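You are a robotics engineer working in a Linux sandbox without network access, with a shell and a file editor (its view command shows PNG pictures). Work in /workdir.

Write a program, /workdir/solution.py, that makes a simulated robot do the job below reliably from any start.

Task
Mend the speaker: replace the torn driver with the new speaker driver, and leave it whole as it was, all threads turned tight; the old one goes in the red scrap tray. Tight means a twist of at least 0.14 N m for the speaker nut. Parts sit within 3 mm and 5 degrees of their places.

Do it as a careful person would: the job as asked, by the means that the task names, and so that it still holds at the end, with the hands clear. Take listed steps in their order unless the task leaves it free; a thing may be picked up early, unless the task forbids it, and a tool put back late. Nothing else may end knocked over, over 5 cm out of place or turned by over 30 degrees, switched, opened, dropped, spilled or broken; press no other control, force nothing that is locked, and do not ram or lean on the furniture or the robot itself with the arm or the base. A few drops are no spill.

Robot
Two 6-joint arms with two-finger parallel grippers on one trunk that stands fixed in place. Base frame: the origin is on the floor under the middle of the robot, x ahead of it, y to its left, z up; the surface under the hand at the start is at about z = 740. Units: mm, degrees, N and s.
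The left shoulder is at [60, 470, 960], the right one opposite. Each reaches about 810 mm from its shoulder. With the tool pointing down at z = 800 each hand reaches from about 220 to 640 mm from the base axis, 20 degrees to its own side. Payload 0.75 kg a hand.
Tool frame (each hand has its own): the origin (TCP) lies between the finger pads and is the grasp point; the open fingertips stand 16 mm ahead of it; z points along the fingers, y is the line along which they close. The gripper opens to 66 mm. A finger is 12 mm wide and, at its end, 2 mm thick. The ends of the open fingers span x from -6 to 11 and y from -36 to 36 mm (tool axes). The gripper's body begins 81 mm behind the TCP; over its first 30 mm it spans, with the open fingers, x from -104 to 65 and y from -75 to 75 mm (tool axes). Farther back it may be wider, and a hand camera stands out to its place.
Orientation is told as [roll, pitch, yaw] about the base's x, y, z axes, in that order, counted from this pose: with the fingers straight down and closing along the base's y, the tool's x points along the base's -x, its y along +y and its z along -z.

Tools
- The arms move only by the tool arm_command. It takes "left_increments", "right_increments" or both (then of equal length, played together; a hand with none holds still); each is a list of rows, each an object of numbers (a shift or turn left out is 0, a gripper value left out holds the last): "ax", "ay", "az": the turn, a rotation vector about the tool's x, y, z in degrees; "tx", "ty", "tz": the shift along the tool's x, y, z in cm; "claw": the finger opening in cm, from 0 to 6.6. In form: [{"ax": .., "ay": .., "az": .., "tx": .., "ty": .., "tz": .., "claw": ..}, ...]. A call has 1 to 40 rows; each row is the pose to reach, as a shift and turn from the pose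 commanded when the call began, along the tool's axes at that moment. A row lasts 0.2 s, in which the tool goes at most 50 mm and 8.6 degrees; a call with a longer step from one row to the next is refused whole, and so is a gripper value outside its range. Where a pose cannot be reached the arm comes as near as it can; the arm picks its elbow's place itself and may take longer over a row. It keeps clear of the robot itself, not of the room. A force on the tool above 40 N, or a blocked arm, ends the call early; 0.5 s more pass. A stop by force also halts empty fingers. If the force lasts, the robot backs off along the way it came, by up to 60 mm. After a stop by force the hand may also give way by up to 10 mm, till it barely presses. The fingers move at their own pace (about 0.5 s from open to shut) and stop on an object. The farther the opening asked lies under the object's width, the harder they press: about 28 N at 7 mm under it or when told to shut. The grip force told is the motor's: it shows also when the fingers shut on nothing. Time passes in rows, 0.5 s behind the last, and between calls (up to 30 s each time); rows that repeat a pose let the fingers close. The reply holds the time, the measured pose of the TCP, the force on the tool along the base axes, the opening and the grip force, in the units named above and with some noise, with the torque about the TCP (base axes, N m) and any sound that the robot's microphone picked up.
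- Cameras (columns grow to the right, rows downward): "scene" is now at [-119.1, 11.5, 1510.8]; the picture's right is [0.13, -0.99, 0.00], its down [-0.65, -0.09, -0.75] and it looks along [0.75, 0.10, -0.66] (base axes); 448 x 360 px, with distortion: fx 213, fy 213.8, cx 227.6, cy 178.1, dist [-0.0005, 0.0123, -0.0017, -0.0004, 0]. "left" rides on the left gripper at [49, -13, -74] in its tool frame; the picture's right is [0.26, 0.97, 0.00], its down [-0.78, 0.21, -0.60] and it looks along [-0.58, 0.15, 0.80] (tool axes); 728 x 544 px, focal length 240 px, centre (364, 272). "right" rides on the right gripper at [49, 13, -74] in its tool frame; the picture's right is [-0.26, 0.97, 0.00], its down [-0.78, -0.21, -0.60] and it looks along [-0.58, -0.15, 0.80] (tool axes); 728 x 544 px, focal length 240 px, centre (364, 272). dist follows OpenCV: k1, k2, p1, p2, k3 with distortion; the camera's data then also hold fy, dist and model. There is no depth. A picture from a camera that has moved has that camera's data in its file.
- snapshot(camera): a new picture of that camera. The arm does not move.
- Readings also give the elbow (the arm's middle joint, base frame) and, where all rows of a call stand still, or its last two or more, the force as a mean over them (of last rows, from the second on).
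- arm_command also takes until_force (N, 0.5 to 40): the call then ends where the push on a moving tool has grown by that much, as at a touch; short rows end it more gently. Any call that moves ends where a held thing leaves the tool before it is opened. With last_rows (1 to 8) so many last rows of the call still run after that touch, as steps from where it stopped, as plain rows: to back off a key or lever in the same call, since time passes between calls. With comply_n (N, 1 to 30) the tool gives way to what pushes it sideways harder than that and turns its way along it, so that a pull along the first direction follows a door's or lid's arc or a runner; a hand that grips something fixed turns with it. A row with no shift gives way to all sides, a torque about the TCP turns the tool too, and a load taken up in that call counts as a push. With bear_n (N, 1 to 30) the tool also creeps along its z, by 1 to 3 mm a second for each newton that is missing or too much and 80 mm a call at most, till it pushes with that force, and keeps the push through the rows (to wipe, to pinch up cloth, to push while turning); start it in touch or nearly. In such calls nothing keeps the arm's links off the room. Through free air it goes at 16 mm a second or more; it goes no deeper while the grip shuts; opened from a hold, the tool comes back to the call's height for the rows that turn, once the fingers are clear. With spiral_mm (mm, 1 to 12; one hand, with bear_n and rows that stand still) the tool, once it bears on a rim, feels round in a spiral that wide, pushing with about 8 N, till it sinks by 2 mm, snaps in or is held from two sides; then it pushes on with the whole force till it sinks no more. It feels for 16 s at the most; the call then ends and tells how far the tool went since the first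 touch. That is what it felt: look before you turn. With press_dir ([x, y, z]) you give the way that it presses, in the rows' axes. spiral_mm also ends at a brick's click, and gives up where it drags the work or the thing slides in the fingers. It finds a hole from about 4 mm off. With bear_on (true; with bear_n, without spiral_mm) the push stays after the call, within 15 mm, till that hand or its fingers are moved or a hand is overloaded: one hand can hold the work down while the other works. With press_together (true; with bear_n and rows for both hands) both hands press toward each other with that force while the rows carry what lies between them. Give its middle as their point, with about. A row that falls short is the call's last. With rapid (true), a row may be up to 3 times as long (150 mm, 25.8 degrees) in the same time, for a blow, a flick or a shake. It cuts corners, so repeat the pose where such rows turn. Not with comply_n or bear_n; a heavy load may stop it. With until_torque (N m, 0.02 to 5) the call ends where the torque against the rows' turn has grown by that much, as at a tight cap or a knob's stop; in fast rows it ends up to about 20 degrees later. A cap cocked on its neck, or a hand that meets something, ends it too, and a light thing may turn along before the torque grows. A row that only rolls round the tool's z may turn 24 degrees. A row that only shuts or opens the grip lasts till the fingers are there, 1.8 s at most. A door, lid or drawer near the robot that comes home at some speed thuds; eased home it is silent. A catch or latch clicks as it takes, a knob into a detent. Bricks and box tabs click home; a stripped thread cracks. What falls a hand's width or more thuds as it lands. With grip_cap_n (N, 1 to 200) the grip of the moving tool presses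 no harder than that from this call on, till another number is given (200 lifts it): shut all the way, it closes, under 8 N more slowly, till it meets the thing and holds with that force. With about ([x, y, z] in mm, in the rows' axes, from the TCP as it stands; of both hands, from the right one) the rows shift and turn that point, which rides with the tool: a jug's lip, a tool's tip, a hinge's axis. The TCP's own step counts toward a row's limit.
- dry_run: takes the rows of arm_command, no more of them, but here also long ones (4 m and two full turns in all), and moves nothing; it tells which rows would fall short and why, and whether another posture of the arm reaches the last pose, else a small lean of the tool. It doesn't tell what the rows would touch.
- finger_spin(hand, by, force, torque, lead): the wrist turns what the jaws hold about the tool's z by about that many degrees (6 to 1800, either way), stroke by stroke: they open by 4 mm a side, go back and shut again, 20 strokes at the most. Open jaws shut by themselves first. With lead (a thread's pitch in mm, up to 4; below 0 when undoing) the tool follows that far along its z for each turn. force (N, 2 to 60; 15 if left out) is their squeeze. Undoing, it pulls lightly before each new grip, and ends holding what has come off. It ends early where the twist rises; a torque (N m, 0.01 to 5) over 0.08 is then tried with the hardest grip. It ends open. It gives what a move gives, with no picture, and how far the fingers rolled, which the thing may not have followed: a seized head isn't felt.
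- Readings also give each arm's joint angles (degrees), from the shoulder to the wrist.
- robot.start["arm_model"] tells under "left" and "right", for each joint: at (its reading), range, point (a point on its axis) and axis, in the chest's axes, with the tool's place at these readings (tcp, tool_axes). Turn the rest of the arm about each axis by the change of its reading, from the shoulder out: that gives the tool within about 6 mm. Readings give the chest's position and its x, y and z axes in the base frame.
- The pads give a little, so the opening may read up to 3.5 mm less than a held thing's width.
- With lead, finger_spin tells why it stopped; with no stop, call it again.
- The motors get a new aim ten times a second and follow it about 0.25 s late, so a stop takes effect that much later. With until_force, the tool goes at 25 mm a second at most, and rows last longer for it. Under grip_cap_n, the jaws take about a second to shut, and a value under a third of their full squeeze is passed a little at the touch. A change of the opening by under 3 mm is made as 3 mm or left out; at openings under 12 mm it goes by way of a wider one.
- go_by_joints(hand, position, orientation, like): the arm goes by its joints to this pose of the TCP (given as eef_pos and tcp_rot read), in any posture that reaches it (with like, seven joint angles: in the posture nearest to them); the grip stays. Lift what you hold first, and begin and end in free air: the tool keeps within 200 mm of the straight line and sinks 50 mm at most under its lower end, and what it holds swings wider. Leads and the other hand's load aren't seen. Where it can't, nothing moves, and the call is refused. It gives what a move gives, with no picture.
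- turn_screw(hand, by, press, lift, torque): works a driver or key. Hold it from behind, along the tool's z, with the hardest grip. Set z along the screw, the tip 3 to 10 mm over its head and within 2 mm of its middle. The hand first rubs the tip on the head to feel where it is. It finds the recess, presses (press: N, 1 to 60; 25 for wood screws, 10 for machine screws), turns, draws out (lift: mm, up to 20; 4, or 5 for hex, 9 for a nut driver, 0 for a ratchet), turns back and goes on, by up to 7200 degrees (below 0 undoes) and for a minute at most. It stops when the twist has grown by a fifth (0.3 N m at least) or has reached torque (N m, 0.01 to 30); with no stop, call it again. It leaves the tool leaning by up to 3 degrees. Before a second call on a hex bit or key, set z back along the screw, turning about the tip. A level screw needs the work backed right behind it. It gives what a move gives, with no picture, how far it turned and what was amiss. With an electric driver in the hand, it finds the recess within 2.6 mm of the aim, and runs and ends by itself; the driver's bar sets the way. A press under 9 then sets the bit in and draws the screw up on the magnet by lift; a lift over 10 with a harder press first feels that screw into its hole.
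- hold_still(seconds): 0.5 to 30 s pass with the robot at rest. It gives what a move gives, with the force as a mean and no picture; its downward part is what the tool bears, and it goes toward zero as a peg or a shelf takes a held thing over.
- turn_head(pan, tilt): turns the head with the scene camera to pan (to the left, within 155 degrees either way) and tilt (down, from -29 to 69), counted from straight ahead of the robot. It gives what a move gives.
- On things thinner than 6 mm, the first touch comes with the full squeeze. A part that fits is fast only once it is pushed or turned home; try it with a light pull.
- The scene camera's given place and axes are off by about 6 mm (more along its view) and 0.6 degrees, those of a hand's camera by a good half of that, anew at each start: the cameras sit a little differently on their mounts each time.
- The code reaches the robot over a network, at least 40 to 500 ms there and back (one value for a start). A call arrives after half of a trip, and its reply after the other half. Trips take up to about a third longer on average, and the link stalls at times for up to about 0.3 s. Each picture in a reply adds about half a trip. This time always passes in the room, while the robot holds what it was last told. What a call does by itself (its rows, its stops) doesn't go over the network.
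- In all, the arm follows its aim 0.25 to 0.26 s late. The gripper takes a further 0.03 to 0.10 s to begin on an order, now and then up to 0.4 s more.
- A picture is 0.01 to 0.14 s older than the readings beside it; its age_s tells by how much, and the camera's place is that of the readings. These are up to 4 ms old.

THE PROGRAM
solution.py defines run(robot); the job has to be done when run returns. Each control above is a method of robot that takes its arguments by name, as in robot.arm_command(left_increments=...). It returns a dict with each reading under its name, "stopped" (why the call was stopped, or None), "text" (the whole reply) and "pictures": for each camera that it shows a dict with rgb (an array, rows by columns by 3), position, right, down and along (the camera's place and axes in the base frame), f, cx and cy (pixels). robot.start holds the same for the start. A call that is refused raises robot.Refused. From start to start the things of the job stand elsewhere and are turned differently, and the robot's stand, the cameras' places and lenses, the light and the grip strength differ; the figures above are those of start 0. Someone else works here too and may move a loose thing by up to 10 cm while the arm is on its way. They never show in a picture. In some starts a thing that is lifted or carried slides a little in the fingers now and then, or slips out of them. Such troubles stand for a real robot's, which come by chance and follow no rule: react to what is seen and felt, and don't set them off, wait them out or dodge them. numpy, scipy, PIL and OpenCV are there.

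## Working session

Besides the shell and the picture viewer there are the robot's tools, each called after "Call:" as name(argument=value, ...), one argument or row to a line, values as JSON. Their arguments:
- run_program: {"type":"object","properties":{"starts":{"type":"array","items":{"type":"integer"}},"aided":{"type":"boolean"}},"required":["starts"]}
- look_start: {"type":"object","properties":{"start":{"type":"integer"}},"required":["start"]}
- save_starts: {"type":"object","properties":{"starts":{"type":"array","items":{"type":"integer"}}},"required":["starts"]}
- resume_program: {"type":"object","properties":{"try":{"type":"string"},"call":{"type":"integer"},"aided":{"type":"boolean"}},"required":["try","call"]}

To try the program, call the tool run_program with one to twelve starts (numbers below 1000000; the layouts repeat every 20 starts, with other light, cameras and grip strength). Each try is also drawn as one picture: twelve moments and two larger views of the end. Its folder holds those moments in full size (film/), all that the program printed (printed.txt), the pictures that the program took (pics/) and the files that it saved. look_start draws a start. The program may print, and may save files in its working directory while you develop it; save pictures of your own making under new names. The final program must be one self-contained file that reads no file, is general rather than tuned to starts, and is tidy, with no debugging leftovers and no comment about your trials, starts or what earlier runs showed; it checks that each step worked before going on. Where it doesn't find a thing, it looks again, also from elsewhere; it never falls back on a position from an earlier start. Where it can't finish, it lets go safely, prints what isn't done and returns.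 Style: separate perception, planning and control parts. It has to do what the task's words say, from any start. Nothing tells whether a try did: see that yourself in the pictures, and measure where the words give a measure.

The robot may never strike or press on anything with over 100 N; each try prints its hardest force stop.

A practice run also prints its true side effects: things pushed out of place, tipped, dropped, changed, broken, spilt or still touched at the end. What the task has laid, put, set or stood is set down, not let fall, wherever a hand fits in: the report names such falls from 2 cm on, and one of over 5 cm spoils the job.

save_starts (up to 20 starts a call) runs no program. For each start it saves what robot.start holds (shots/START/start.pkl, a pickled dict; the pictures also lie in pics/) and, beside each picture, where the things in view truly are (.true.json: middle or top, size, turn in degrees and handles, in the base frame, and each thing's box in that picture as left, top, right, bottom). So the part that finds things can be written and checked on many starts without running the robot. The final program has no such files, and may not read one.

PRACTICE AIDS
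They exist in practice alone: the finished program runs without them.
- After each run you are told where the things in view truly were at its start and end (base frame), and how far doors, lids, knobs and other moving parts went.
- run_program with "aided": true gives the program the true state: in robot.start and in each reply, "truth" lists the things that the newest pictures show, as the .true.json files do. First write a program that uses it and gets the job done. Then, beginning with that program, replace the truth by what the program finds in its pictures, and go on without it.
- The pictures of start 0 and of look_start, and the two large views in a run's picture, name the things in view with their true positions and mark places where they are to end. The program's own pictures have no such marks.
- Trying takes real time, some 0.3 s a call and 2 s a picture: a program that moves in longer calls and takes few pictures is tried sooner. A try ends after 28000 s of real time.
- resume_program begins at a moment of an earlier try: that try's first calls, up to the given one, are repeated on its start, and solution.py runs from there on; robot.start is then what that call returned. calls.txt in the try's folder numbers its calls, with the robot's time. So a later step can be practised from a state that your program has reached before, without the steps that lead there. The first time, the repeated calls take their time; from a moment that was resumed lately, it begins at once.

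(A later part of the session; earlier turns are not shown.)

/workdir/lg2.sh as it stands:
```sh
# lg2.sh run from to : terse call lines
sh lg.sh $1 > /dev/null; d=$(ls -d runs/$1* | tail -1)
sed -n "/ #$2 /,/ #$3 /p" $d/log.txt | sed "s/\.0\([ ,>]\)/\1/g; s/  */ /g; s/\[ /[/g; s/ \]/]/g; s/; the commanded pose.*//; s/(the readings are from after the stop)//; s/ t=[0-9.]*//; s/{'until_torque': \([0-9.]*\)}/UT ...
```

```bash
cd /workdir && sh lg2.sh 042_start143 312 320 260; echo; sh lg2.sh 051_start217 257 264 260; echo; sh lg2.sh 052_start224 228 236 260; grep -n "def opening_for" -A6 src/*.py; grep -n "def set_down" -A32 src/44_mechanic.py; grep -n "BOARD\b.*=\|^PLATE_SEAT\|^NUT_SEAT\|tip_z" src/22_parts.py src/23_kit.py | head -20
```

```text
 l #312 n=3 p=[392.8 202.9 791.9] q6=-66 lag=[-0.1 -3. -0. 1. 0.8 -0.2] F=[7.7 -2.2 -4.3] T=[-0.01 -0.09 0.07] w=45.2 g=32.8 <b 344 98 789 y-86 t0> <c 389 144 779 y-85 t43> <grille 474 88 771 y-89 t0>
 l #313 n=18 p=[404. 353.2 782.8] q6=-105 lag=[-0.2 0.5 -0.6 0.4 -0.1 -0.3] F=[1.2 0.4 1.2] T=[0.03 0.06 0.02] w=45.2 g=33.1 <b 343 98 789 y-85 t0> <c 403 294 771 y-90 t4> <grille 474 88 771 y-89 t0>
SEE 59 l clamp plate n=201 share=0.97 held [-1.3 -0.4 -6.1 0.2 -4.2 0.4]
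 l #315 n=6 p=[400.7 351.8 769.] q6=-98 lag=[-0.1 1.4 -1.2 0.3 -1.5 0.1] F=[-13.9 5. 26.] T=[0.06 0.24 0.08] w=45.6 g=33 <b 343 98 789 y-85 t0> <c 399 294 754 y-91 t0> <grille 474 88 771 y-89 t0>
 l #316 n=3 p=[400.7 351.7 768.9] q6=-98 lag=[-0.1 1.6 -1. 0.4 -1.6 -0.1] F=[-10.5 5. 26.] T=[0.09 0.28 -0.04] w=45.2 g=32.8 <b 343 98 789 y-85 t0> <c 399 294 754 y-91 t0> <grille 474 88 771 y-89 t0>
 l #317 n=2 p=[395.7 352. 770.] q6=-98 lag=[0. 0. 0. 0. 0. 0.] F=[1.9 -0.5 -0.9] T=[0.05 0.01 0.02] w=53.6 g=0.1 STOP2 the force on the tool passed its limit at 53 N  <b 343 98 789 y-85 t0> <c 398 293 755 y-90 t0> <grille 474 88 771 y-89 t0>
 l #318 n=6 p=[397.2 363.3 811.5] q6=-96 lag=[-0.2 -0.7 -0.8 -0.5 0.7 0.6] F=[-1.1 0.5 -2.3] T=[-0.02 -0.08 -0.01] w=52.8 g=0.1 <b 343 98 789 y-85 t0> <c 397 294 754 y-90 t0> <grille 474 88 771 y-89 t0>
==== RESULT 0 None
==== DROP 1 plate speaker 20 -38 -5 call 318
 l #319 n=40 p=[396.7 269.7 862.5] q6=113 lag=[0.4 0.4 -0.9 0.2 0.6 0.2] F=[-3.4 2.4 0.4] T=[-0.02 -0.02 -0.04] w=65.6 g=0.1 <b 343 98 789 y-85 t0> <c 397 294 754 y-90 t0> <grille 474 88 771 y-89 t0>
 l #320 n=5 p=[399.6 262.8 830.5] q6=122 lag=[0.3 0.1 0.5 0.2 -0.1 0.3] F=[0.4 -0.5 2.] T=[0. 0.05 0.] w=65.6 g=0.1 <b 343 98 789 y-85 t0> <c 397 294 754 y-90 t0> <grille 474 88 771 y-89 t0>

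 l #257 n=4 p=[331.2 13. 846.5] q6=-134 lag=[-0.3 -0.9 -0.2 0.2 0. -0.2] F=[0.3 -1.4 -2.7] T=[-0.03 -0.05 0.08] w=43.7 g=0.1 <b 351 81 789 y-93 t0> <c 351 81 815 y-94 t0> <nut 355 151 826 y-33 t0> <nut 348 12 827 y70 t0>
 l #258 n=28 p=[336.3 14.3 842.] q6=135 lag=[-0. 0.1 0.2 0.1 -0.3 -0.1] F=[-3.3 5.7 -0.2] T=[-0.03 -0.05 0.03] w=43.7 g=0 {'rapid': True} <b 351 81 789 y-93 t0> <c 351 81 815 y-94 t0> <nut 355 151 826 y-33 t0> <nut 348 12 827 y70 t0>
 XERR [-0. 0.4 2.5]
 l #259 n=2 p=[336.3 14.2 842.1] q6=135 lag=[0. 0.1 0.4 -0. -0.5 -0.] F=[-2.9 3.2 -0.5] T=[0. -0.13 0.07] w=20.8 g=33 <b 351 81 789 y-93 t0> <c 351 81 815 y-94 t0> <nut 355 151 826 y-33 t0> <nut 348 12 827 y70 t0>
 l #260 n=16 p=[330.7 12. 841.2] q6=-130 lag=[-0.3 0.3 0.5 0. -0.8 -0.4] F=[-0.1 0.4 6.2] T=[0.18 -0.01 0.09] w=20.8 g=33.4 {'rapid': True} <b 351 81 789 y-94 t0> <c 350 81 815 y-94 t0> <nut 355 151 826 y-34 t0> <nut 346 12 827 y166 t0>
 proud 0.58 twist 0.09
EXP go A -150 A=-260 B=-60 tw 0.09
 l #261 n=4 p=[331. 9.7 842.5] q6=-130 lag=[0. 0. 0. 0. 0. 0.] F=[0.5 -0.3 0.7] T=[0.07 0.03 -0.06] w=43.7 g=0.1 STOP4 the force on the tool passed its limit at 40 N  <b 351 81 789 y-94 t0> <c 351 81 815 y-94 t0> <nut 356 151 826 y-34 t0> <nut 346 11 827 y166 
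 l #262 n=28 p=[335.9 14.3 836.9] q6=134 lag=[0.2 -0.2 0.1 -0.1 0.1 -0.1] F=[0.9 -1.9 3.2] T=[-0.02 -0.01 -0.03] w=43.7 g=0.1 {'rapid': True} <b 351 81 789 y-94 t0> <c 351 82 816 y-94 t0> <nut 356 151 826 y-34 t0> <nut 346 12 827 y166 t0>
 XERR [0.7 1.1 -2.6]
 l #263 n=16 p=[334.8 14.4 836.9] q6=135 lag=[0.1 -0.2 -0.1 -0. 0.2 -0.1] F=[-0.8 0.7 2.2] T=[-0.07 -0.07 0.] w=43.7 g=0 {'rapid': True} <b 351 81 789 y-94 t0> <c 351 82 816 y-94 t0> <nut 356 151 826 y-34 t0> <nut 346 12 826 y166 t0>
 XERR [0.4 0.1 -2.6]
 l #264 n=16 p=[334. 14.6 837.1] q6=135 lag=[0.1 -0.3 -0.2 -0.1 0.1 -0.2] F=[0.1 0.9 0.6] T=[-0.09 -0.01 0.03] w=43.7 g=0 {'rapid': True} <b 351 81 789 y-94 t0> <c 351 82 815 y-94 t0> <nut 356 151 826 y-34 t0> <nut 346 12 827 y166 t0>

 l #228 n=27 p=[358. 94. 855.3] q6=145 lag=[0. 0.1 -0.1 0. 0. -0.1] F=[-1.2 1. -0.8] T=[-0.06 0.04 0.01] w=45 g=32.7 <b 347 101 789 y-86 t0> <c 346 101 842 y-85 t0>
 l #229 n=18 p=[352.5 292.8 782.4] q6=119 lag=[-0. 0.9 0.3 -0.7 0.2 0.6] F=[0.3 0.3 1.7] T=[0.03 0.08 -0.01] w=45 g=32.8 <b 347 101 789 y-86 t0> <c 337 299 769 y-89 t1>
SEE 36 l clamp plate n=173 share=0.94 held [0.1 -0. -0.1 0.3 0. -0.]
 l #231 n=7 p=[351.9 291.1 767.5] q6=119 lag=[0.1 1.4 -0.1 -0.7 -0.3 1.] F=[-5.2 4.5 14.3] T=[-0.07 0.37 -0.05] w=45 g=33 <b 347 101 789 y-86 t0> <c 335 298 754 y-90 t0>
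 l #232 n=3 p=[351.9 291.1 767.5] q6=119 lag=[0.1 1.6 -0. -0.5 -0.3 0.7] F=[-6.4 4.7 17.7] T=[-0.25 0.17 -0.1] w=45 g=33.3 <b 347 101 789 y-86 t0> <c 335 298 754 y-90 t0>
 l #233 n=2 p=[348.1 290.2 767.8] q6=119 lag=[0. 0. 0. 0. 0. 0.] F=[-2.8 0.9 0.8] T=[0.03 0.03 0.13] w=60.3 g=0 STOP1 the force on the tool passed its limit at 42 N  <b 347 101 789 y-86 t0> <c 335 298 754 y-90 t0>
 l #234 n=3 p=[349.4 291. 788.5] q6=119 lag=[0.1 -0.9 -0.1 0.1 0.3 0.6] F=[-1.2 -1. -3.5] T=[-0.04 -0.03 -0.03] w=52.4 g=0 <b 347 101 789 y-86 t0> <c 335 298 754 y-89 t0>
==== STEP 8 finding the torn driver call 234 real 853 cpu 41
 l #235 n=14 p=[359. 73.1 872.2] q6=146 lag=[0.3 0. -0.5 0.6 0.2 0.4] F=[-3.2 4.7 -0.1] T=[-0.06 0.02 -0.09] w=66.1 g=0.1 <b 347 101 789 y-86 t0>
SEE 37 l speaker n=83 share=0.94 shape 0 step [1.1 -1.1 1.9 0. -0.1 -0.3] surprise 1
WELLS {-27.0: 0.8870967741935484, 27.0: 0.0}
==== STEP 9 putting the torn driver in the scrap tray call 236 real 856 cpu 42
 l #237 n=28 p=[337.4 469.9 998.] q6=-1 lag=[0.2 -0.3 -1.1 -0.5 0.7 -0.1] F=[-0.4 -0.5 -2.9] T=[0.03 -0.04 0.05] w=66.1 g=0 <b 347 101 789 y-86 t0> <driver 348 75 798 y-86 t0>
 r #238 n=10 p=[394.3 -295.2 905.4] q6=4 lag=[0.2 0.3 -0.5 0.6 -0.2 -0.8] F=[-4.8 -1.6 -0.5] T=[0.06 -0.04 -0.08] w=65.7 g=0.1 <b 347 101 789 y-86 t0> <driver 348 75 798 y-86 t0>
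SEE 38 r scrap tray n=86 share=0.99 shape 0 step [10.1 8.7 1.5 1.5 -1.9 -1.2] surprise 6
 r #240 n=15 p=[361.2 29.4 873.1] q6=-36 lag=[0.2 -0.4 -0.3 1. -0.4 -0.8] F=[-5.2 -8.2 -0.7] T=[0.01 -0.03 -0.04] w=65.7 g=0 <b 347 101 789 y-86 t0> <driver 348 75 798 y-86 t0>
SEE 39 r speaker n=208 share=0.90 shape 0 step [-4.2 9. 6.4 1.7 -0.2 -0.7] surprise 8
 r #242 n=3 p=[357.9 60.4 823.] q6=-34 lag=[0.3 -0.8 0.5 0.3 -1.1 0.3] F=[-3.6 -6.8 0.6] T=[-0.07 -0.02 0.03] w=55.6 g=0.1 <b 347 101 789 y-86 t0> <driver 348 75 798 y-86 t0>
SEE 40 r speaker n=188 share=0.94 shape 0 step [0.2 0.1 1.6 0.1 -0.1 -0.1] surprise 1
 r #244 n=21 p=[359. 61.7 822.8] q6=-34 lag=[0. -1.3 0. 0.3 0.2 -0.1] F=[-1.6 -1.8 -0.4] T=[-0.07 0.02 -0.01] w=55.6 g=0 <b 347 101 789 y-86 t0> <driver 349 75 798 y-86 t0>
 r #245 n=21 p=[358.9 63.4 833.1] q6=-34 lag=[-0. -0.4 0.3 0.2 -0.3 -0.1] F=[0.1 0.3 0.1] T=[-0.02 0.11 0.01] w=55.6 g=0.1 <b 347 101 789 y-86 t0> <driver 349 75 798 y-86 t0>
 r #246 n=19 p=[360.3 65.3 836.1] q6=-34 lag=[0.1 -0. -0. -0.3 0.6 0.2] F=[4.7 6.8 0.1] T=[-0.07 0.03 -0.05] w=55.6 g=0.1 <b 347 101 789 y-86 t0> <driver 349 75 798 y-86 t0>
 r #247 n=23 p=[359.8 64.8 819.1] q6=-34 lag=[-0. -0.2 0.1 0.2 0.4 -0.4] F=[4.7 8.6 0.] T=[-0.09 0.01 -0.01] w=55.6 g=0.1 <b 347 101 789 y-86 t0> <driver 349 75 798 y-86 t0>
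 r #248 n=2 p=[359.3 64.3 819.4] q6=-34 lag=[0. -0. 0.1 -0.1 -0.2 0.2] F=[5.1 8.5 2.1] T=[-0.21 0.13 -0.02] w=39.1 g=33.4 <b 347 101 789 y-85 t0> <driver 349 75 798 y-85 t0>
SEE 41 r torn driver n=64 share=0.97 held [-0.8 -0.1 0.1 0.1 0. -0.]
 r #250 n=27 p=[359.8 63. 843.6] q6=-34 lag=[0.1 -0.3 0.1 -0. -0.4 0.2] F=[1. 2.5 -1.] T=[0.02 0. -0.03] w=39.1 g=32.7 <b 346 101 789 y-86 t0> <driver 350 74 822 y-85 t0>
 r #251 n=24 p=[398.4 -301.3 870.2] q6=-8 lag=[0.2 1. 0.1 -2.1 -0.2 1.7] F=[0. 0.7 1.8] T=[-0.03 0.03 0.01] w=39.1 g=33.3 <b 346 101 789 y-86 t0> <driver 399 -289 851 y-145 t2>
SEE 42 r scrap tray n=62 share=1.00 shape 0 step [-1.6 -1. -3.7 0.2 0.4 -0.2] surprise 3
 r #253 n=4 p=[401.3 -304.3 793.8] q6=-9 lag=[0.6 0.8 0.5 -0.4 -0.5 1.1] F=[0.6 -0.7 1.3] T=[-0.01 0.08 0.07] w=39.1 g=32.9 <b 346 101 789 y-86 t0> <driver 400 -293 773 y-145 t1>
SEE 43 r torn driver n=64 share=0.92 held [-0.2 -0. -0.1 -0. -0.6 0.]
 r #255 n=7 p=[402.1 -304.2 778.5] q6=-9 lag=[0.6 1.4 0.1 -0.2 -0.1 0.7] F=[-2.1 -2.6 9.2] T=[0.1 0.06 0.06] w=39.1 g=33.1 <b 346 101 789 y-86 t0> <driver 400 -293 757 y-145 t0>
 r #256 n=3 p=[402.1 -304.2 778.4] q6=-9 lag=[0.7 1.6 0.3 -0.5 -0.1 0.6] F=[-0.5 -2.5 9.6] T=[0.02 -0.01 -0.05] w=39.1 g=33.2 <b 346 101 789 y-86 t0> <driver 400 -293 757 y-146 t0>
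 r #257 n=2 p=[400.9 -305.2 776.7] q6=-9 lag=[0.1 -0.2 -0. -0.1 -0.2 0.4] F=[1.8 2.2 -2.7] T=[-0.03 0.08 -0.01] w=56.2 g=0.1 <b 346 101 789 y-86 t0> <driver 400 -293 757 y-146 t0>
 r #258 n=3 p=[401.2 -305.5 800.4] q6=-9 lag=[0.2 -0.3 -0.4 -0.3 0.2 0.7] F=[-0.1 0.7 -3.1] T=[0.03 -0.07 0.02] w=56.2 g=0.1 <b 346 101 789 y-86 t0> <driver 400 -293 757 y-146 t0>
 r #259 n=2 p=[398.9 -306.8 846.4] q6=-8 lag=[0.3 -0.3 -0.6 -0.6 -0.1 1.2] F=[-0.4 -0.3 -3.2] T=[0.05 -0.03 0.02] w=66.1 g=0 <b 346 101 789 y-86 t0> <driver 400 -293 757 y-146 t0>
SEE 44 r torn driver n=55 share=1.00 shape 0 step [-0.7 -0.7 0.6 -0.3 0.2 -0.] surprise 1
==== STEP 10 fitting the new driver call 260 real 912 cpu 47
 r #261 n=11 p=[336.8 -472.4 1000.2] q6=3 lag=[0.9 -0. -0.8 -1.1 0.2 1.4] F=[0. -0.1 -2.5] T=[0.02 -0.04 0.02] w=66.1 g=0.1 <b 346 101 789 y-86 t0> <driver 344 128 798 y-86 t0> <driver 262 -54 763 y-46 t0>
 l #262 n=26 p=[277. -60.7 841.4] q6=12 lag=[0.5 -0.4 0.6 0.9 -0.5 -0.1] F=[0.7 -0.5 1.2] T=[0.04 0.05 0.07] w=66.1 g=0 <b 346 101 789 y-86 t0> <driver 344 128 798 y-86 t0> <driver 262 -54 763 y-46 t0>
SEE 45 l new driver n=69 share=0.84 shape 0 step [1.3 -0.5 -2.8 0. 0. 0.] surprise 1
 l #264 n=2 p=[275.1 -62.8 791.8] q6=12 lag=[0.4 -0.6 1.1 0.8 -0.6 -0.] F=[0.3 -0.6 1.] T=[0.07 0.01 -0.06] w=56 g=0.2 <b 346 101 789 y-86 t0> <driver 262 -54 763 y-46 t0>
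 SCAN [(0, [271, -63, 748.0], 94, 0.69)]
SEE 46 l new driver n=69 share=0.75 shape 0 step [0.1 -0.3 -2.4 0.1 -0. -0.] surprise 1
 l #266 n=20 p=[274.6 -59.1 786.6] q6=12 lag=[0.3 -1.2 -0.5 0.3 0.2 0.1] F=[0.9 -2.8 -2.] T=[-0.03 0. -0.04] w=56 g=0.1 <b 346 101 789 y-86 t0> <driver 262 -54 763 y-46 t0>
 l #267 n=21 p=[272.6 -63.9 800.5] q6=12 lag=[0.1 -0. -0.1 -0.2 -0.2 0.2] F=[-0.5 1.9 -0.4] T=[-0.04 0. 0.06] w=56 g=0.1 <b 346 101 789 y-86 t0> <driver 262 -54 763 y-46 t0>
 l #268 n=23 p=[273.6 -64.7 784.4] q6=12 lag=[0. -0.1 0.1 0.2 -0.1 -0.] F=[1.3 -0.4 -0.4] T=[0.02 0.08 -0.03] w=56 g=0 <b 346 101 789 y-86 t0> <driver 262 -54 763 y-46 t0>
 l #269 n=2 p=[273.4 -64.8 784.5] q6=12 lag=[0. 0. -0. -0.1 -0. 0.] F=[-0.1 -0.9 -0.1] T=[0.03 0.02 -0.01] w=38.7 g=33.1 <b 346 101 789 y-86 t0> <driver 262 -54 763 y-46 t0>
SEE 47 l new driver n=63 share=0.75 held [0.6 -0.2 0.1 -0.1 0.1 -0.]
 l #271 n=23 p=[273.4 -64.4 797.3] q6=12 lag=[0. -0.1 -0.3 -0. 0.2 -0.1] F=[2.1 -4.3 -1.3] T=[0.02 0.01 0.02] w=38.7 g=33.3 <b 346 101 789 y-86 t0> <driver 262 -54 776 y-46 t0>
 l #272 n=34 p=[359.7 67.9 873.1] q6=146 lag=[-0. 1. -0.2 -0.5 0.1 -0.2] F=[-0.7 -0.2 1.3] T=[0.01 -0.01 0.07] w=38.7 g=32.9 <b 346 101 789 y-86 t0> <driver 348 75 850 y103 t0>
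 l #273 n=19 p=[357.4 67.1 872.2] q6=146 lag=[0.1 0.2 -0.5 -0.6 0.3 0.1] F=[-0.9 0.8 -1.5] T=[-0.03 -0.07 -0.01] w=38.7 g=33 <b 346 101 789 y-86 t0> <driver 346 74 849 y103 t0>
SEE 48 l new driver n=63 share=0.86 held [-0.1 0.1 0.6 0.2 0. -0.]
SEE 49 l speaker n=94 share=0.91 shape 0 step [-0.1 -1.7 3.1 -0.4 -0.7 0.7] surprise 5
 l #275 n=1 p=[356.5 68.6 870.] q6=146 lag=[0.5 0.6 -0.6 -0.6 0.4 0.7] F=[-0.3 1.8 -0.8] T=[-0.07 0.03 -0.03] w=38.7 g=33.2 <b 346 101 789 y-86 t0> <driver 344 128 798 y-86 t0> <driver 346 74 849 y103 t0>
 l #276 n=19 p=[357.8 68.1 871.9] q6=147 lag=[0.1 0.1 -0.4 -0.1 0.5 0.] F=[1.5 -1.6 -0.8] T=[0.08 -0.02 0.01] w=38.7 g=33 <b 346 101 789 y-86 t0> <driver 344 128 798 y-86 t0> <driver 347 74 851 y104 t0>
SEE 50 l new driver n=63 share=0.87 held [-0. -0. -0. 0. -0.1 -0.]
SEE 51 l speaker n=94 share=0.89 shape 0 step [1. -0.3 0.8 -0.1 -0.7 0.] surprise 2
 l #278 n=23 p=[356.2 68.7 843.9] q6=147 lag=[0.1 0.4 -0.5 -0.3 0.2 0.1] F=[-1. 1.6 -1.3] T=[0.02 0.06 0.] w=38.7 g=33 <b 346 101 789 y-86 t0> <driver 344 128 798 y-86 t0> <driver 346 74 824 y104 t0>
 l #279 n=21 p=[357. 69.6 830.3] q6=147 lag=[0.2 -0. 0.1 -0. 0.4 0.2] F=[3. -3.9 0.4] T=[0. 0.04 -0.04] w=38.5 g=33 <b 346 101 789 y-86 t0> <driver 344 128 798 y-86 t0> <driver 347 74 810 y104 t1>
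STAGE 16 [0. 0.] [0.3 1.7 10.1 0.3 0.3 -0.] [3. -3.9 0.4] true [-0. 0.9 12.] yaw 104 tilt 1 body [346, 101, 789.0] -86 0
 l #280 n=19 p=[356.1 69.1 819.8] q6=147 lag=[-0. -0.2 0.3 0.1 0.2 0.2] F=[2.4 -3.4 -0.9] T=[0.09 0. -0.07] w=38.5 g=32.3 <b 345 101 789 y-87 t0> <driver 343 128 798 y-87 t0> <driver 346 74 800 y103 t0>
STAGE 6 [0. 0.] [-0.6 1.2 -0.4 0.5 0.3 -0.2] [2.4 -3.4 -0.9] true [-0. 0.4 2.] yaw 103 tilt 0 body [345, 101, 789.0] -87 0
 l #281 n=9 p=[356.8 68.5 818.4] q6=147 lag=[0. 0.4 0.3 0.1 0. 0.2] F=[-2.8 3.3 3.] T=[-0.09 -0.04 -0.07] w=38.5 g=33 <b 345 101 789 y-87 t0> <driver 343 128 798 y-87 t0> <driver 347 73 798 y104 t0>
 l #282 n=2 p=[357.1 67.8 818.] q6=146 lag=[0. -0.1 0. -0.1 0.2 0.1] F=[0.4 -1. 0.2] T=[0.08 0. 0.02] w=55.6 g=0 <b 345 101 789 y-87 t0> <driver 343 128 798 y-87 t0> <driver 347 73 798 y104 t0>
 l #283 n=3 p=[356.3 68.8 838.2] q6=146 lag=[-0. -0.8 -0.4 -0. 0.2 0.1] F=[-0.1 -0.3 -3.4] T=[-0.05 -0.04 0.05] w=55.6 g=0.1 <b 345 101 789 y-87 t0> <driver 343 128 798 y-87 t0> <driver 347 73 798 y104 t0>
 l #284 n=1 p=[357.1 68.1 849.6] q6=147 lag=[0.3 -0.8 -0.1 -0. -0. 0.5] F=[2.8 -1.9 -2.3] T=[0.05 0.09 -0.05] w=65.5 g=0.1 <b 345 101 789 y-87 t0> <driver 343 128 798 y-87 t0> <driver 347 73 798 y104 t0>
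SEE 52 l speaker n=172 share=0.97 shape 0 step [-0.7 -0.2 -0.4 -0.1 -0.4 -1.] surprise 2
SEE 53 l new driver n=48 share=1.00 part on speaker [-0.8 0.2 -0.7 0.5 2.6 0.]
==== STEP 11 fitting the clamp plate call 285 real 999 cpu 54
 l #286 n=12 p=[352.7 259.8 834.5] q6=124 lag=[-0.1 0.7 0.3 -0.7 0.3 0.7] F=[-0.3 -0.8 1.7] T=[0.02 0.01 0.03] w=65.5 g=0 <b 345 101 789 y-87 t0> <c 335 298 754 y-89 t0>
SEE 54 l clamp plate n=185 share=1.00 shape 0 step [-4.9 1.4 -0.4 0.3 0.3 -0.2] surprise 3
 l #288 n=3 p=[349.8 288.9 783.7] q6=121 lag=[-0.3 0.5 0.6 -0.6 0.2 0.2] F=[0.4 -0.5 1.3] T=[-0.04 0.05 0.09] w=61.6 g=0 <b 345 101 789 y-87 t0> <c 335 298 754 y-89 t0>
SEE 55 l clamp plate n=188 share=0.98 shape 0 step [0.5 0.5 -0.3 0.2 -0. 0.] surprise 2
 l #290 n=19 p=[347.2 290.8 783.9] q6=120 lag=[-0. 0. -0. -0.6 0.3 0.8] F=[0.3 1.2 -1.3] T=[-0.06 -0.01 0.03] w=61.6 g=0.1 <b 345 101 789 y-87 t0> <c 335 298 754 y-89 t0>
 l #291 n=19 p=[347.3 291.8 784.3] q6=121 lag=[-0.1 0. 0. 0.1 -0. -0.1] F=[-1.3 1.4 -2.] T=[-0.03 -0.06 0.02] w=61.6 g=0.1 <b 345 101 789 y-87 t0> <c 335 298 754 y-89 t0>
 l #292 n=23 p=[347.3 292.2 767.9] q6=121 lag=[-0. 0.1 0. -0. -0.1 0.4] F=[-0.7 0.7 -1.3] T=[-0.04 -0.06 0.] w=61.6 g=0.1 <b 345 101 789 y-87 t0> <c 335 298 754 y-89 t0>
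 l #293 n=2 p=[347.7 292.1 768.1] q6=121 lag=[-0. 0. 0. 0.1 0. 0.] F=[-0.8 1. -0.2] T=[0.01 0.02 0.02] w=45 g=32.8 <b 345 101 789 y-87 t0> <c 334 298 755 y-90 t0>
SEE 56 l clamp plate n=176 share=0.99 held [0.6 0. -0.3 -0. -0.4 -0.1]
 l #295 n=23 p=[349.2 290.9 782.6] q6=121 lag=[-0. 0. 0. 0. 0.4 -0.] F=[1.8 0.3 0.2] T=[0. 0.07 -0.03] w=45 g=33 <b 345 101 789 y-87 t0> <c 336 297 769 y-90 t1>
< truncated lines 106-409 >
...1 -0.3 -0.2 -0.1 -0.2]
 l #509 n=23 p=[446.8 233.6 790.3] q6=121 lag=[0. -0. -0.3 -0. -0.2 -0.2] F=[-1.4 0.6 -1.7] T=[0.05 -0.02 0.04] w=55.1 g=32.8 <b 329 108 789 y-90 t0> <grille 434 240 785 y-89 t1>
 l #510 n=13 p=[443.3 100.7 862.6] q6=133 lag=[0.2 0.4 0.4 -0. -0.3 0.2] F=[1.1 0.1 0.] T=[0.01 0.06 -0.04] w=55.1 g=33.2 <b 329 108 789 y-90 t0> <grille 432 107 858 y-90 t0>
SEE 88 l grille n=64 share=0.81 held [-0. -0.1 -0.2 -0. 0.3 -0.1]
SEE 89 l speaker n=92 share=0.82 shape 0 step [-1.5 1.6 -2.4 0.1 0.3 -0.1] surprise 3
 l #512 n=2 p=[415.7 101.9 861.2] q6=134 lag=[0.3 -1.2 0.4 -0. -0.2 0.4] F=[4.9 -6.2 -2.] T=[0. 0.03 -0.05] w=55.1 g=32.8 <b 329 108 789 y-90 t0> <grille 404 109 856 y-90 t0>
 l #513 n=19 p=[415.5 103.3 862.5] q6=135 lag=[0.1 -0.2 -0.1 0.1 -0. -0.1] F=[0. -2.7 -1.1] T=[0.06 -0.01 0.02] w=55.1 g=33.2 <b 329 108 789 y-90 t0> <grille 404 110 857 y-90 t0>
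SEE 90 l grille n=64 share=0.84 held [0. -0. -0. 0. -0. -0.]
SEE 91 l speaker n=54 share=0.87 shape 0 step [0. 0.3 -0.9 0.2 -0.5 -0.2] surprise 3
 l #515 n=7 p=[337.7 104.6 862.6] q6=142 lag=[0.1 0.7 -0.1 0.4 -0.2 -0.] F=[0.3 -1.4 1.7] T=[0.06 0.02 0.] w=55.1 g=32.9 <b 329 108 789 y-90 t0> <grille 327 111 857 y-91 t1>
 l #516 n=19 p=[338. 104.8 859.5] q6=141 lag=[0. -0.3 -0.2 0.2 -0.2 -0.3] F=[-0.8 0.3 -1.3] T=[-0.02 -0.06 0.03] w=55.1 g=32.9 <b 329 108 789 y-90 t0> <grille 327 111 854 y-90 t1>
 l #517 n=19 p=[338.5 103. 862.] q6=141 lag=[-0.1 0. -0.1 0.2 0. 0.] F=[0.8 -0.6 0.] T=[0.09 -0.03 0.03] w=55.1 g=33.1 <b 329 108 789 y-90 t0> <grille 328 109 856 y-91 t0>
 l #518 n=21 p=[336. 106.6 848.] q6=141 lag=[0.1 -0.1 -0.4 -0. 0.3 -0.] F=[0.2 0.7 -1.3] T=[-0.07 -0.07 0.03] w=55.1 g=32.7 <b 329 108 789 y-90 t0> <grille 325 113 842 y-90 t1>
STAGE 33 [0. 0.] [-2.2 3.4 26.2 0.7 0.6 0.1] [0.2 0.7 -1.3] true [5. 4. 25.] yaw -90 tilt 1 body [329, 108, 789.0] -90 0
 l #519 n=20 p=[336.9 106.9 839.5] q6=141 lag=[0.1 -0.2 -0. 0.2 -0.1 -0.2] F=[-0.6 1.2 -2.6] T=[-0.02 -0.07 0.06] w=55.1 g=33.5 <b 329 108 789 y-90 t0> <grille 326 113 834 y-90 t1>
STAGE 24 [0. 0.] [-1.3 3.7 17.7 1. 0.6 0.2] [-0.6 1.2 -2.6] true [5. 3. 17.] yaw -90 tilt 1 body [329, 108, 789.0] -90 0
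 l #520 n=20 p=[336.9 106.1 830.2] q6=141 lag=[0.1 -0.3 0.1 0. -0. 0.] F=[1.3 -0.9 -1.7] T=[-0.01 -0.03 0.03] w=55.1 g=32.8 <b 329 108 789 y-90 t0> <grille 326 112 825 y-90 t1>
STAGE 15 [0. 0.] [-1.3 2.9 8.4 0.8 0.6 0.1] [1.3 -0.9 -1.7] true [4. 3. 8.] yaw -90 tilt 1 body [329, 108, 789.0] -90 0
 l #521 n=20 p=[339.7 105.6 824.9] q6=141 lag=[0.3 0.3 0.1 0.1 0.2 0.2] F=[0.7 -0.9 -0.4] T=[0.02 -0.05 -0.08] w=55.1 g=33.1 <b 329 108 789 y-90 t0> <grille 329 112 819 y-90 t2>
STAGE 5 [0. 0.] [1.5 2.4 3. 0.2 0.1 0.1] [0.7 -0.9 -0.4] true [4. 0. 2.] yaw -90 tilt 2 body [329, 108, 789.0] -90 0
 l #522 n=2 p=[339.7 105.6 824.9] q6=141 lag=[0.3 0.5 0.2 0.1 0.2 0.2] F=[1.8 -0.5 4.2] T=[-0.18 0.02 -0.02] w=55.1 g=33.2 <b 329 108 789 y-90 t0> <grille 329 112 819 y-90 t2>
 l #523 n=2 p=[339.7 105.7 825.] q6=141 lag=[0.3 0.8 0.4 0.1 0.1 0.2] F=[-0.9 2.6 4.3] T=[-0.25 -0.15 -0.03] w=55.1 g=33.3 <b 329 108 789 y-90 t0> <grille 329 112 819 y-90 t2>
 l #524 n=2 p=[339.6 105.7 824.9] q6=141 lag=[0.3 1. 0.6 0.2 -0. 0.1] F=[1.2 -0.4 8.2] T=[-0.04 0.11 -0.06] w=55.1 g=33.2 <b 329 108 789 y-90 t0> <grille 329 112 819 y-90 t2>
 l #525 n=2 p=[339.7 105.7 824.9] q6=141 lag=[0.3 1.2 0.8 0.2 -0. 0.1] F=[-0.5 2.1 9.9] T=[-0.37 -0.09 -0.05] w=55.1 g=33.4 <b 329 108 789 y-90 t0> <grille 329 112 819 y-90 t2>
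 l #526 n=2 p=[339.7 105.8 824.9] q6=141 lag=[0.3 1.5 0.9 0.2 -0.1 0.1] F=[1.7 0. 15.1] T=[0.03 0.28 -0.07] w=55.1 g=33 <b 329 108 789 y-90 t0> <grille 329 112 819 y-90 t2>
 l #527 n=2 p=[339.9 105.9 825.1] q6=141 lag=[0.3 1.9 0.9 0.3 0.1 0.1] F=[0.4 2.7 16.9] T=[-0.3 0.12 -0.1] w=55.1 g=32.8 <b 329 108 789 y-90 t0> <grille 329 112 819 y-90 t2>
 l #528 n=2 p=[339.9 105.9 825.1] q6=141 lag=[0.3 2.1 1.1 0.3 0.1 0.1] F=[1.2 0.2 19.8] T=[-0.02 0.37 -0.1] w=55.1 g=33 <b 329 108 789 y-90 t0> <grille 329 112 819 y-90 t2>
 l #529 n=2 p=[339.9 106. 825.2] q6=141 lag=[0.3 2.4 1.2 0.3 0. 0.] F=[0.8 0. 21.5] T=[-0.13 0.19 -0.05] w=55.1 g=32.9 <b 329 108 789 y-90 t0> <grille 329 112 819 y-90 t2>
 l #530 n=2 p=[340. 106. 825.2] q6=141 lag=[0.3 2.6 1.4 0.3 -0. 0.] F=[0. 2.7 21.] T=[-0.45 -0.32 -0.01] w=55.1 g=33.1 <b 329 108 789 y-90 t0> <grille 329 112 819 y-90 t2>
 l #531 n=2 p=[340. 106. 825.2] q6=141 lag=[0.3 2.9 1.5 0.4 -0. 0.] F=[1.1 1.8 26.1] T=[-0.14 -0.01 -0.01] w=55.1 g=32.7 <b 329 108 789 y-90 t0> <grille 329 112 819 y-90 t2>
 l #532 n=2 p=[340. 106. 825.2] q6=141 lag=[0.3 3.1 1.7 0.4 -0.1 0.] F=[0.6 2.1 27.9] T=[-0.14 -0.25 -0.01] w=55.1 g=33.3 <b 329 108 789 y-90 t0> <grille 329 112 819 y-90 t2>
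 l #533 n=2 p=[340.1 106.1 825.2] q6=141 lag=[0.4 3.4 1.9 0.3 -0.2 0.1] F=[1.1 0.5 31.9] T=[-0.19 0.11 -0.02] w=55.1 g=32.6 <b 329 108 789 y-90 t0> <grille 329 112 819 y-90 t2>
 l #534 n=2 p=[340.1 106.1 825.3] q6=141 lag=[0.4 3.6 2. 0.3 -0.2 0.1] F=[-0.1 2.2 31.9] T=[-0.38 -0.14 -0.03] w=55.1 g=32.8 <b 329 108 789 y-90 t0> <grille 329 112 819 y-90 t2>
 l #535 n=2 p=[340.4 106.2 825.3] q6=141 lag=[0.4 3.9 2.2 0.4 -0.2 0.1] F=[1.3 0.7 36.3] T=[-0.2 0.04 -0.02] w=55.1 g=33.2 <b 329 108 789 y-90 t0> <grille 329 112 819 y-90 t2>
 l #536 n=3 p=[340. 105.8 824.7] q6=141 lag=[0.4 -0.3 -0.1 0. 0.1 0.2] F=[-0.1 1.3 -0.4] T=[-0.2 -0.07 0.06] w=55.1 g=32.7 <b 329 108 789 y-90 t0> <grille 329 112 820 y-90 t2>
 l #537 n=19 p=[339.7 107.3 824.6] q6=141 lag=[0.2 0.2 0.1 0.1 0.4 0.2] F=[2.3 -1.8 0.] T=[-0.04 0.08 0.] w=55.1 g=32.9 <b 329 108 789 y-91 t0> <grille 328 113 819 y-91 t2>
STAGE 5 [3. 0.] [1.5 4.1 2.8 -0. -0. 0.1] [2.3 -1.8 0.] true [5. 1.1 2.] yaw -91 tilt 2 body [329, 108, 789.0] -91 0
 l #538 n=2 p=[339.7 107.4 824.6] q6=141 lag=[0.2 0.5 0.2 0.2 0.5 0.1] F=[1.2 -2. 0.3] T=[-0.36 -0.05 -0.14] w=55.1 g=32.4 <b 329 108 789 y-91 t0> <grille 328 113 819 y-91 t2>
 l #539 n=2 p=[339.8 107.5 824.6] q6=141 lag=[0.2 0.7 0.4 0.2 0.5 -0.] F=[2.1 -1.5 3.6] T=[-0.18 0.09 -0.02] w=55.1 g=33 <b 329 108 789 y-91 t0> <grille 328 113 819 y-91 t2>
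 l #540 n=2 p=[339.8 107.4 824.7] q6=141 lag=[0.2 1. 0.6 0.1 0.3 0.1] F=[-0.5 1. 6.8] T=[-0.38 0.06 -0.06] w=55.1 g=33.1 <b 329 108 789 y-91 t0> <grille 328 113 819 y-91 t2>
 l #541 n=2 p=[339.8 107.5 824.7] q6=141 lag=[0.2 1.2 0.8 0.2 0.2 0.] F=[0.3 1. 9.6] T=[-0.09 0.17 -0.03] w=55.1 g=33 <b 329 108 789 y-91 t0> <grille 328 113 819 y-91 t2>
 l #542 n=2 p=[339.9 107.5 824.7] q6=141 lag=[0.2 1.4 1. 0.2 0.2 0.] F=[0.9 1.1 12.7] T=[-0.39 0.1 -0.05] w=55.1 g=32.9 <b 329 108 789 y-91 t0> <grille 328 113 819 y-91 t2>
 l #543 n=2 p=[339.9 107.6 824.8] q6=141 lag=[0.2 1.7 1.1 0.2 0.1 0.] F=[1.1 -2. 16.1] T=[-0.02 0.26 -0.01] w=55.1 g=33.3 <b 329 108 789 y-91 t0> <grille 328 113 819 y-91 t2>
 l #544 n=2 p=[340. 107.6 824.8] q6=141 lag=[0.3 2. 1.2 0.2 0.2 0.1] F=[1.1 1.4 16.4] T=[-0.45 -0.13 -0.06] w=55.1 g=32.7 <b 329 108 789 y-91 t0> <grille 328 113 819 y-91 t2>
 l #545 n=2 p=[340. 107.7 824.8] q6=141 lag=[0.3 2.3 1.3 0.2 0.2 0.1] F=[2.3 -1. 22.4] T=[-0.02 0.17 -0.03] w=55.1 g=33.5 <b 329 108 789 y-91 t0> <grille 328 114 819 y-91 t2>
 l #546 n=2 p=[340.1 107.7 824.8] q6=141 lag=[0.3 2.5 1.6 0.3 0.1 0.1] F=[-1.7 3. 20.9] T=[-0.39 -0.38 -0.01] w=55.1 g=33.2 <b 329 108 789 y-91 t0> <grille 328 113 819 y-91 t2>
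 l #547 n=2 p=[340.1 107.8 824.9] q6=141 lag=[0.3 2.7 1.7 0.3 0. 0.1] F=[1. -0.4 26.5] T=[-0.06 0.12 -0.02] w=55.1 g=33 <b 329 108 789 y-91 t0> <grille 328 113 819 y-91 t2>
 l #548 n=2 p=[340.1 107.8 824.9] q6=141 lag=[0.3 3. 1.8 0.3 -0. 0.1] F=[-0.7 0.3 27.1] T=[-0.23 -0.12 0.01] w=55.1 g=32.9 <b 329 108 789 y-91 t0> <grille 328 113 819 y-91 t2>
 l #549 n=2 p=[339.8 107.9 825.] q6=141 lag=[0.2 3.3 1.9 0.4 0.1 -0.] F=[1.2 -0.9 33.5] T=[-0.17 0.06 0.06] w=55.1 g=32.9 <b 329 108 789 y-91 t0> <grille 328 113 819 y-90 t2>
 l #550 n=2 p=[339.8 107.9 825.] q6=141 lag=[0.2 3.6 2.1 0.4 0. -0.1] F=[1.2 0.7 33.7] T=[-0.18 -0.05 -0.05] w=55.1 g=33.4 <b 329 108 789 y-90 t0> <grille 328 113 819 y-90 t2>
 l #551 n=2 p=[339.9 107.9 824.6] q6=141 lag=[0.3 3.8 2.1 0.4 0.2 -0.1] F=[1.7 0. 35.6] T=[-0.23 0.04 0.05] w=55.1 g=33.1 <b 329 108 789 y-90 t0> <grille 328 113 819 y-90 t2>
 l #552 n=3 p=[339.2 107.1 823.7] q6=141 lag=[0.2 -0.4 -0.2 0. 0.6 -0.] F=[0.6 -0.8 -2.5] T=[-0.01 -0.05 0.16] w=55.1 g=33.1 <b 329 108 789 y-90 t0> <grille 328 113 819 y-91 t2>
 l #553 n=22 p=[339.5 102.2 823.] q6=141 lag=[0.3 -0.1 0.3 0.1 0.1 0.1] F=[-0.1 1.7 1.3] T=[-0.15 -0.08 -0.03] w=55.1 g=33.2 <b 329 108 789 y-91 t0> <grille 328 108 819 y-91 t0>
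STAGE 5 [-3. 0.] [1.2 -1. 1.2 0.4 0.2 0.1] [-0.1 1.7 1.3] true [-0. 1. 2.] yaw -91 tilt 0 body [329, 108, 789.0] -91 0
 l #554 n=2 p=[339.5 102.1 823.] q6=141 lag=[0.2 0.2 0.4 0.2 0.1 0.] F=[2.9 -1.8 0.3] T=[0.04 -0.03 -0.05] w=55.1 g=32.9 <b 329 108 789 y-91 t0> <grille 328 108 819 y-91 t0>
 l #555 n=2 p=[339.7 102.2 822.7] q6=141 lag=[0.3 0.5 0.5 0.2 0.3 0.1] F=[1.6 -2.7 4.5] T=[0.11 -0.29 0.04] w=55.1 g=32.9 <b 329 108 789 y-91 t0> <grille 328 108 818 y-91 t0>
 l #556 n=2 p=[339.8 102.3 822.7] q6=141 lag=[0.3 0.7 0.6 0.2 0.2 0.2] F=[2. -2.7 6.7] T=[0.11 -0.19 -0.01] w=55.1 g=32.6 <b 329 108 789 y-91 t0> <grille 329 108 818 y-91 t0>
 l #557 n=2 p=[339.7 102.3 822.7] q6=141 lag=[0.2 1. 0.7 0.3 0.3 0.] F=[2.5 -2.8 9.3] T=[0.14 -0.31 -0.01] w=55.1 g=33.5 <b 329 108 789 y-91 t0> <grille 328 108 818 y-91 t0>
 l #558 n=2 p=[339.8 102.4 822.7] q6=141 lag=[0.3 1.3 0.9 0.3 0.3 0.1] F=[1.3 -2.1 11.9] T=[0.07 -0.15 -0.02] w=55.1 g=32.7 <b 329 108 789 y-91 t0> <grille 328 108 818 y-91 t0>
 l #559 n=2 p=[339.7 102.3 822.6] q6=141 lag=[0.2 1.5 1. 0.3 0.3 0.] F=[1.7 -2.5 13.4] T=[0.14 -0.19 0.06] w=55.1 g=32.7 <b 329 108 789 y-91 t0> <grille 328 108 818 y-91 t0>
 l #560 n=2 p=[339.7 102.3 822.6] q6=141 lag=[0.2 1.8 1.2 0.3 0.2 0.] F=[1.9 -1.9 15.7] T=[0.04 -0.06 0.01] w=55.1 g=33.3 <b 329 108 789 y-91 t0> <grille 328 108 818 y-91 t0>
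 l #561 n=2 p=[339.7 102.4 822.7] q6=141 lag=[0.3 2.1 1.3 0.2 0.2 0.2] F=[0.5 0.4 16.9] T=[-0.21 -0.19 0.08] w=55.1 g=32.7 <b 329 108 789 y-91 t0> <grille 328 108 818 y-91 t0>
 l #562 n=2 p=[340.1 102.1 821.9] q6=141 lag=[0.3 2.3 1.4 0.3 0.5 0.1] F=[2.3 0.3 17.] T=[-0.42 0. -0.08] w=55.1 g=33.5 heard: snap <b 329 108 789 y-91 t0> <grille 329 108 817 y-91 t0>
 l #563 n=3 p=[338.7 103. 821.6] q6=141 lag=[0.2 -0.7 -0.2 0.1 0.3 0.1] F=[-0.5 0.4 -7.2] T=[-0.29 -0.17 0.] w=55.1 g=33.2 <b 327 109 790 y-91 t0> <grille 328 109 817 y-91 t0>
 l #564 n=2 p=[338.7 103.2 821.8] q6=141 lag=[-0. 0. 0. 0.1 -0.1 0.1] F=[-2. 2.3 0.4] T=[-0.07 -0.04 0.] w=66.1 g=0.1 <b 327 109 789 y-91 t0> <grille 327 109 817 y-91 t0>
 l #565 n=6 p=[338. 103.8 865.9] q6=141 lag=[-0.1 -1. -0.2 0.1 -0. -0.1] F=[0.1 -0.4 -3.1] T=[-0.01 -0.09 0.04] w=66.1 g=0 <b 327 109 789 y-91 t0> <grille 327 109 817 y-91 t0>
 l #566 n=1 p=[339.7 101.9 851.7] q6=141 lag=[-0.1 0.5 0.5 0. -0.2 0.6] F=[0.2 -0.2 1.1] T=[0.09 0.03 -0.07] w=66.1 g=0.1 <b 327 109 789 y-91 t0> <grille 327 109 817 y-91 t0>
SEE 92 l speaker n=66 share=0.97 shape 0 step [-1.4 0.1 0.8 -0.2 0.2 -0.] surprise 2
SEE 93 l grille n=66 share=0.95 part on speaker [-0. 0.2 0.5 0.3 0.2 0.]
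==== STEP 17 putting the speaker back call 567 real 2105 cpu 81
 l #568 n=35 p=[338.2 129.3 911.5] q6=-41 lag=[-0.1 -0.7 -0.1 -0. 0.2 -0.1] F=[1.4 -3.7 -0.6] T=[0.03 -0.01 0.02] w=66.1 g=0 <b 327 109 789 y-91 t0> <grille 327 109 817 y-91 t0>
SEE 94 l speaker n=82 share=0.99 shape 0 step [0.4 0.5 0.9 0.5 -0.2 -0.1] surprise 2
 l #570 n=3 p=[336.3 98.6 860.8] q6=-38 lag=[0.4 0.8 -0.7 0.2 0. 0.4] F=[-3.7 4.1 0.8] T=[0.02 0.1 -0.03] w=66.1 g=0.1 <b 327 109 789 y-91 t0> <grille 327 109 817 y-91 t0>
SEE 95 l speaker n=66 share=1.00 shape 0 step [0.7 0.9 0.1 0.1 -0.1 0.] surprise 4
 l #572 n=19 p=[338.7 97.4 861.5] q6=-39 lag=[0.2 -0.2 0.1 -0.1 0. 0.2] F=[-1.6 0.1 -1.2] T=[0. -0.04 0.03] w=66.1 g=0 <b 327 109 789 y-91 t0> <grille 327 109 817 y-91 t0>
 l #573 n=19 p=[338.5 96.2 863.6] q6=-38 lag=[0. 0.1 -0. 0.1 0.3 -0.1] F=[1. -2.4 0.] T=[0.05 -0.05 0.01] w=66.1 g=0.1 <b 327 109 789 y-91 t0> <grille 327 109 817 y-91 t0>
 l #574 n=5 p=[338.4 95. 841.5] q6=-39 lag=[0.3 0.6 0.5 0.1 -0. -0.2] F=[0.7 -0.1 1.5] T=[0. 0.04 0.] w=66.1 g=0.1 <b 327 109 789 y-91 t0> <grille 327 109 817 y-91 t0>
 ASTRIDE [0.9 -1.9 0.5 -0.3 -0.2 -0.2] [1.9 -0.9 0.5]
 l #575 n=30 p=[337.9 96.7 799.8] q6=-38 lag=[0. 0. 0.2 -0. -0.3 0.1] F=[0.4 -0.7 -0.4] T=[0. -0.02 0.02] w=66.1 g=0 <b 327 109 789 y-91 t0> <grille 327 109 817 y-91 t0>
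 l #576 n=2 p=[338.1 96.8 799.9] q6=-39 lag=[0. 0. 0. 0. -0.1 0.1] F=[1. -2.4 1.2] T=[0.37 0.21 0.01] w=55.6 g=32.8 <b 327 109 789 y-91 t0> <grille 327 109 817 y-91 t0>
SEE 96 l speaker n=62 share=0.73 held [2.3 0. 0. -0.1 0. -0.1]
 l #578 n=23 p=[338. 97.2 815.1] q6=-39 lag=[-0. -0.8 -0.6 0. -0. -0.] F=[0. 0.4 -7.9] T=[0. 0.05 -0.01] w=55.6 g=33 <b 327 110 805 y-91 t0> <grille 327 110 832 y-91 t0>
 l #579 n=7 p=[424.7 85.8 815.4] q6=-76 lag=[-0.2 -0.1 -1.1 -0.1 0.3 -0.2] F=[-5.6 6.3 -6.6] T=[-0.02 -0.02 0.] w=55.6 g=32.9 <b 416 99 805 y-121 t0> <grille 416 99 833 y-121 t0>
SEE 97 l speaker n=62 share=0.74 held [-0. 0.1 0. -0.1 -0. 0.]
 l #581 n=7 p=[427.4 83.8 800.5] q6=-76 lag=[-0.2 0.2 -0.6 -0.3 0.5 0.5] F=[-0.8 -0.5 -3.3] T=[0.15 0.01 -0.1] w=55.6 g=33.2 <b 419 96 790 y-121 t1> <grille 418 97 818 y-121 t1>
 l #582 n=3 p=[427.4 84. 800.4] q6=-76 lag=[-0.3 1.5 0.3 -0.1 0.3 0.6] F=[0.2 0.5 9.6] T=[0.12 0.38 -0.1] w=55.6 g=33.4 <b 418 96 790 y-121 t1> <grille 418 96 817 y-121 t1>
 l #583 n=2 p=[426.2 85.1 794.4] q6=-76 lag=[-0. -0.7 0. -0. 0. -0.] F=[1.1 -0.6 -2.5] T=[0.01 -0.01 -0.04] w=65.7 g=0.1 <b 419 96 789 y-121 t0> <grille 419 96 817 y-121 t0>
 l #584 n=9 p=[424.3 85.6 860.1] q6=-76 lag=[-0.1 -1. -0.4 -0.2 0.1 0.2] F=[0.3 -1.2 -4.] T=[0.03 -0.05 0.04] w=65.7 g=0.1 <b 419 96 789 y-121 t0> <grille 419 96 817 y-121 t0>
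 l #585 n=3 p=[423.5 86.6 907.4] q6=-76 lag=[-0.1 -0.9 -0.5 0. 0.2 0.2] F=[-0.2 -0.6 -2.3] T=[-0.05 0.01 -0.01] w=65.7 g=0.1 <b 419 96 789 y-121 t0> <grille 419 96 817 y-121 t0>
SEE 98 l speaker n=51 share=1.00 shape 0 step [-1.8 -2.9 -0.7 -0.1 0.1 -0.4] surprise 3
==== STEP 18 making sure that the grille is latched call 586 real 2162 cpu 85
==== STEP 19 drawing the hands back call 586 real 2162 cpu 85
 l #587 n=24 p=[339.2 469.1 1000.6] q6=-2 lag=[0.4 -0.4 -0. -1.2 0.4 1.5] F=[3.9 -0.5 -0.5] T=[0.06 -0.03 -0.05] w=65.7 g=0 <b 419 96 789 y-121 t0>
src/30_plan.py:155:def opening_for(thing):
src/30_plan.py-156-    return min(OPEN, thing.width + 16.0)
src/30_plan.py-157-
src/30_plan.py-158-
src/30_plan.py-159-def headroom(thing, grip):
src/30_plan.py-160-    """How far over this grip the fingertips are clear of the thing."""
src/30_plan.py-161-    return thing.height - grip.p[2] + FINGERTIP + 9
src/22_parts.py:7:TABLE, BOARD = 740.0, 750.0
src/22_parts.py:11:PLATE_SEAT = 61.0        # the underside of the clamp plate,
src/22_parts.py:12:NUT_SEAT = 70.0          # its top,
src/22_parts.py:173:    def __init__(self, outline, size, tip_z=0.0, swing=0.0, then=None, veer=0.0):
src/22_parts.py:174:        self.outline, self.tip_z = outline, tip_z
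```

```bash
cd /workdir && d(){ awk -v a=$2 -v b=$3 '{t=$2; if($1>=a&&$1<=b) printf "%s:%.1f ", $1, t-p; p=t} END{print ""}' runs/$1/calls.txt; }; d 052_start224 228 236; d 051_start217 255 264; d 042_start143 312 320; echo normal; grep -n "n=2 .*g=0\.[0-9] *<" runs/052_start224/log.txt | awk '{print $3}' | tr -d '#' | head -12 | while read n; do d 052_start224 $n $n; done | tr '\n' ' '; echo; grep -n "def put_down\|def set_down\|def lower" src/4*.py; sed -n '/def touch_down/,/^$/p' src/4*.py
```

```text
228:6.6 229:4.2 230:0.1 231:2.4 232:1.2 233:0.8 234:1.1 235:3.5 236:0.0 
255:1.3 256:3.3 257:1.4 258:6.4 259:1.2 260:3.9 261:1.4 262:6.3 263:3.9 264:3.9 
312:1.2 313:4.2 314:0.1 315:2.3 316:1.2 317:0.8 318:1.8 319:8.7 320:1.6 
normal
11:1.5  23:1.0  41:1.0  79:1.1  86:1.0  115:1.0  175:1.0  217:1.0  257:1.0  259:0.9  264:1.7  282:0.9  
```

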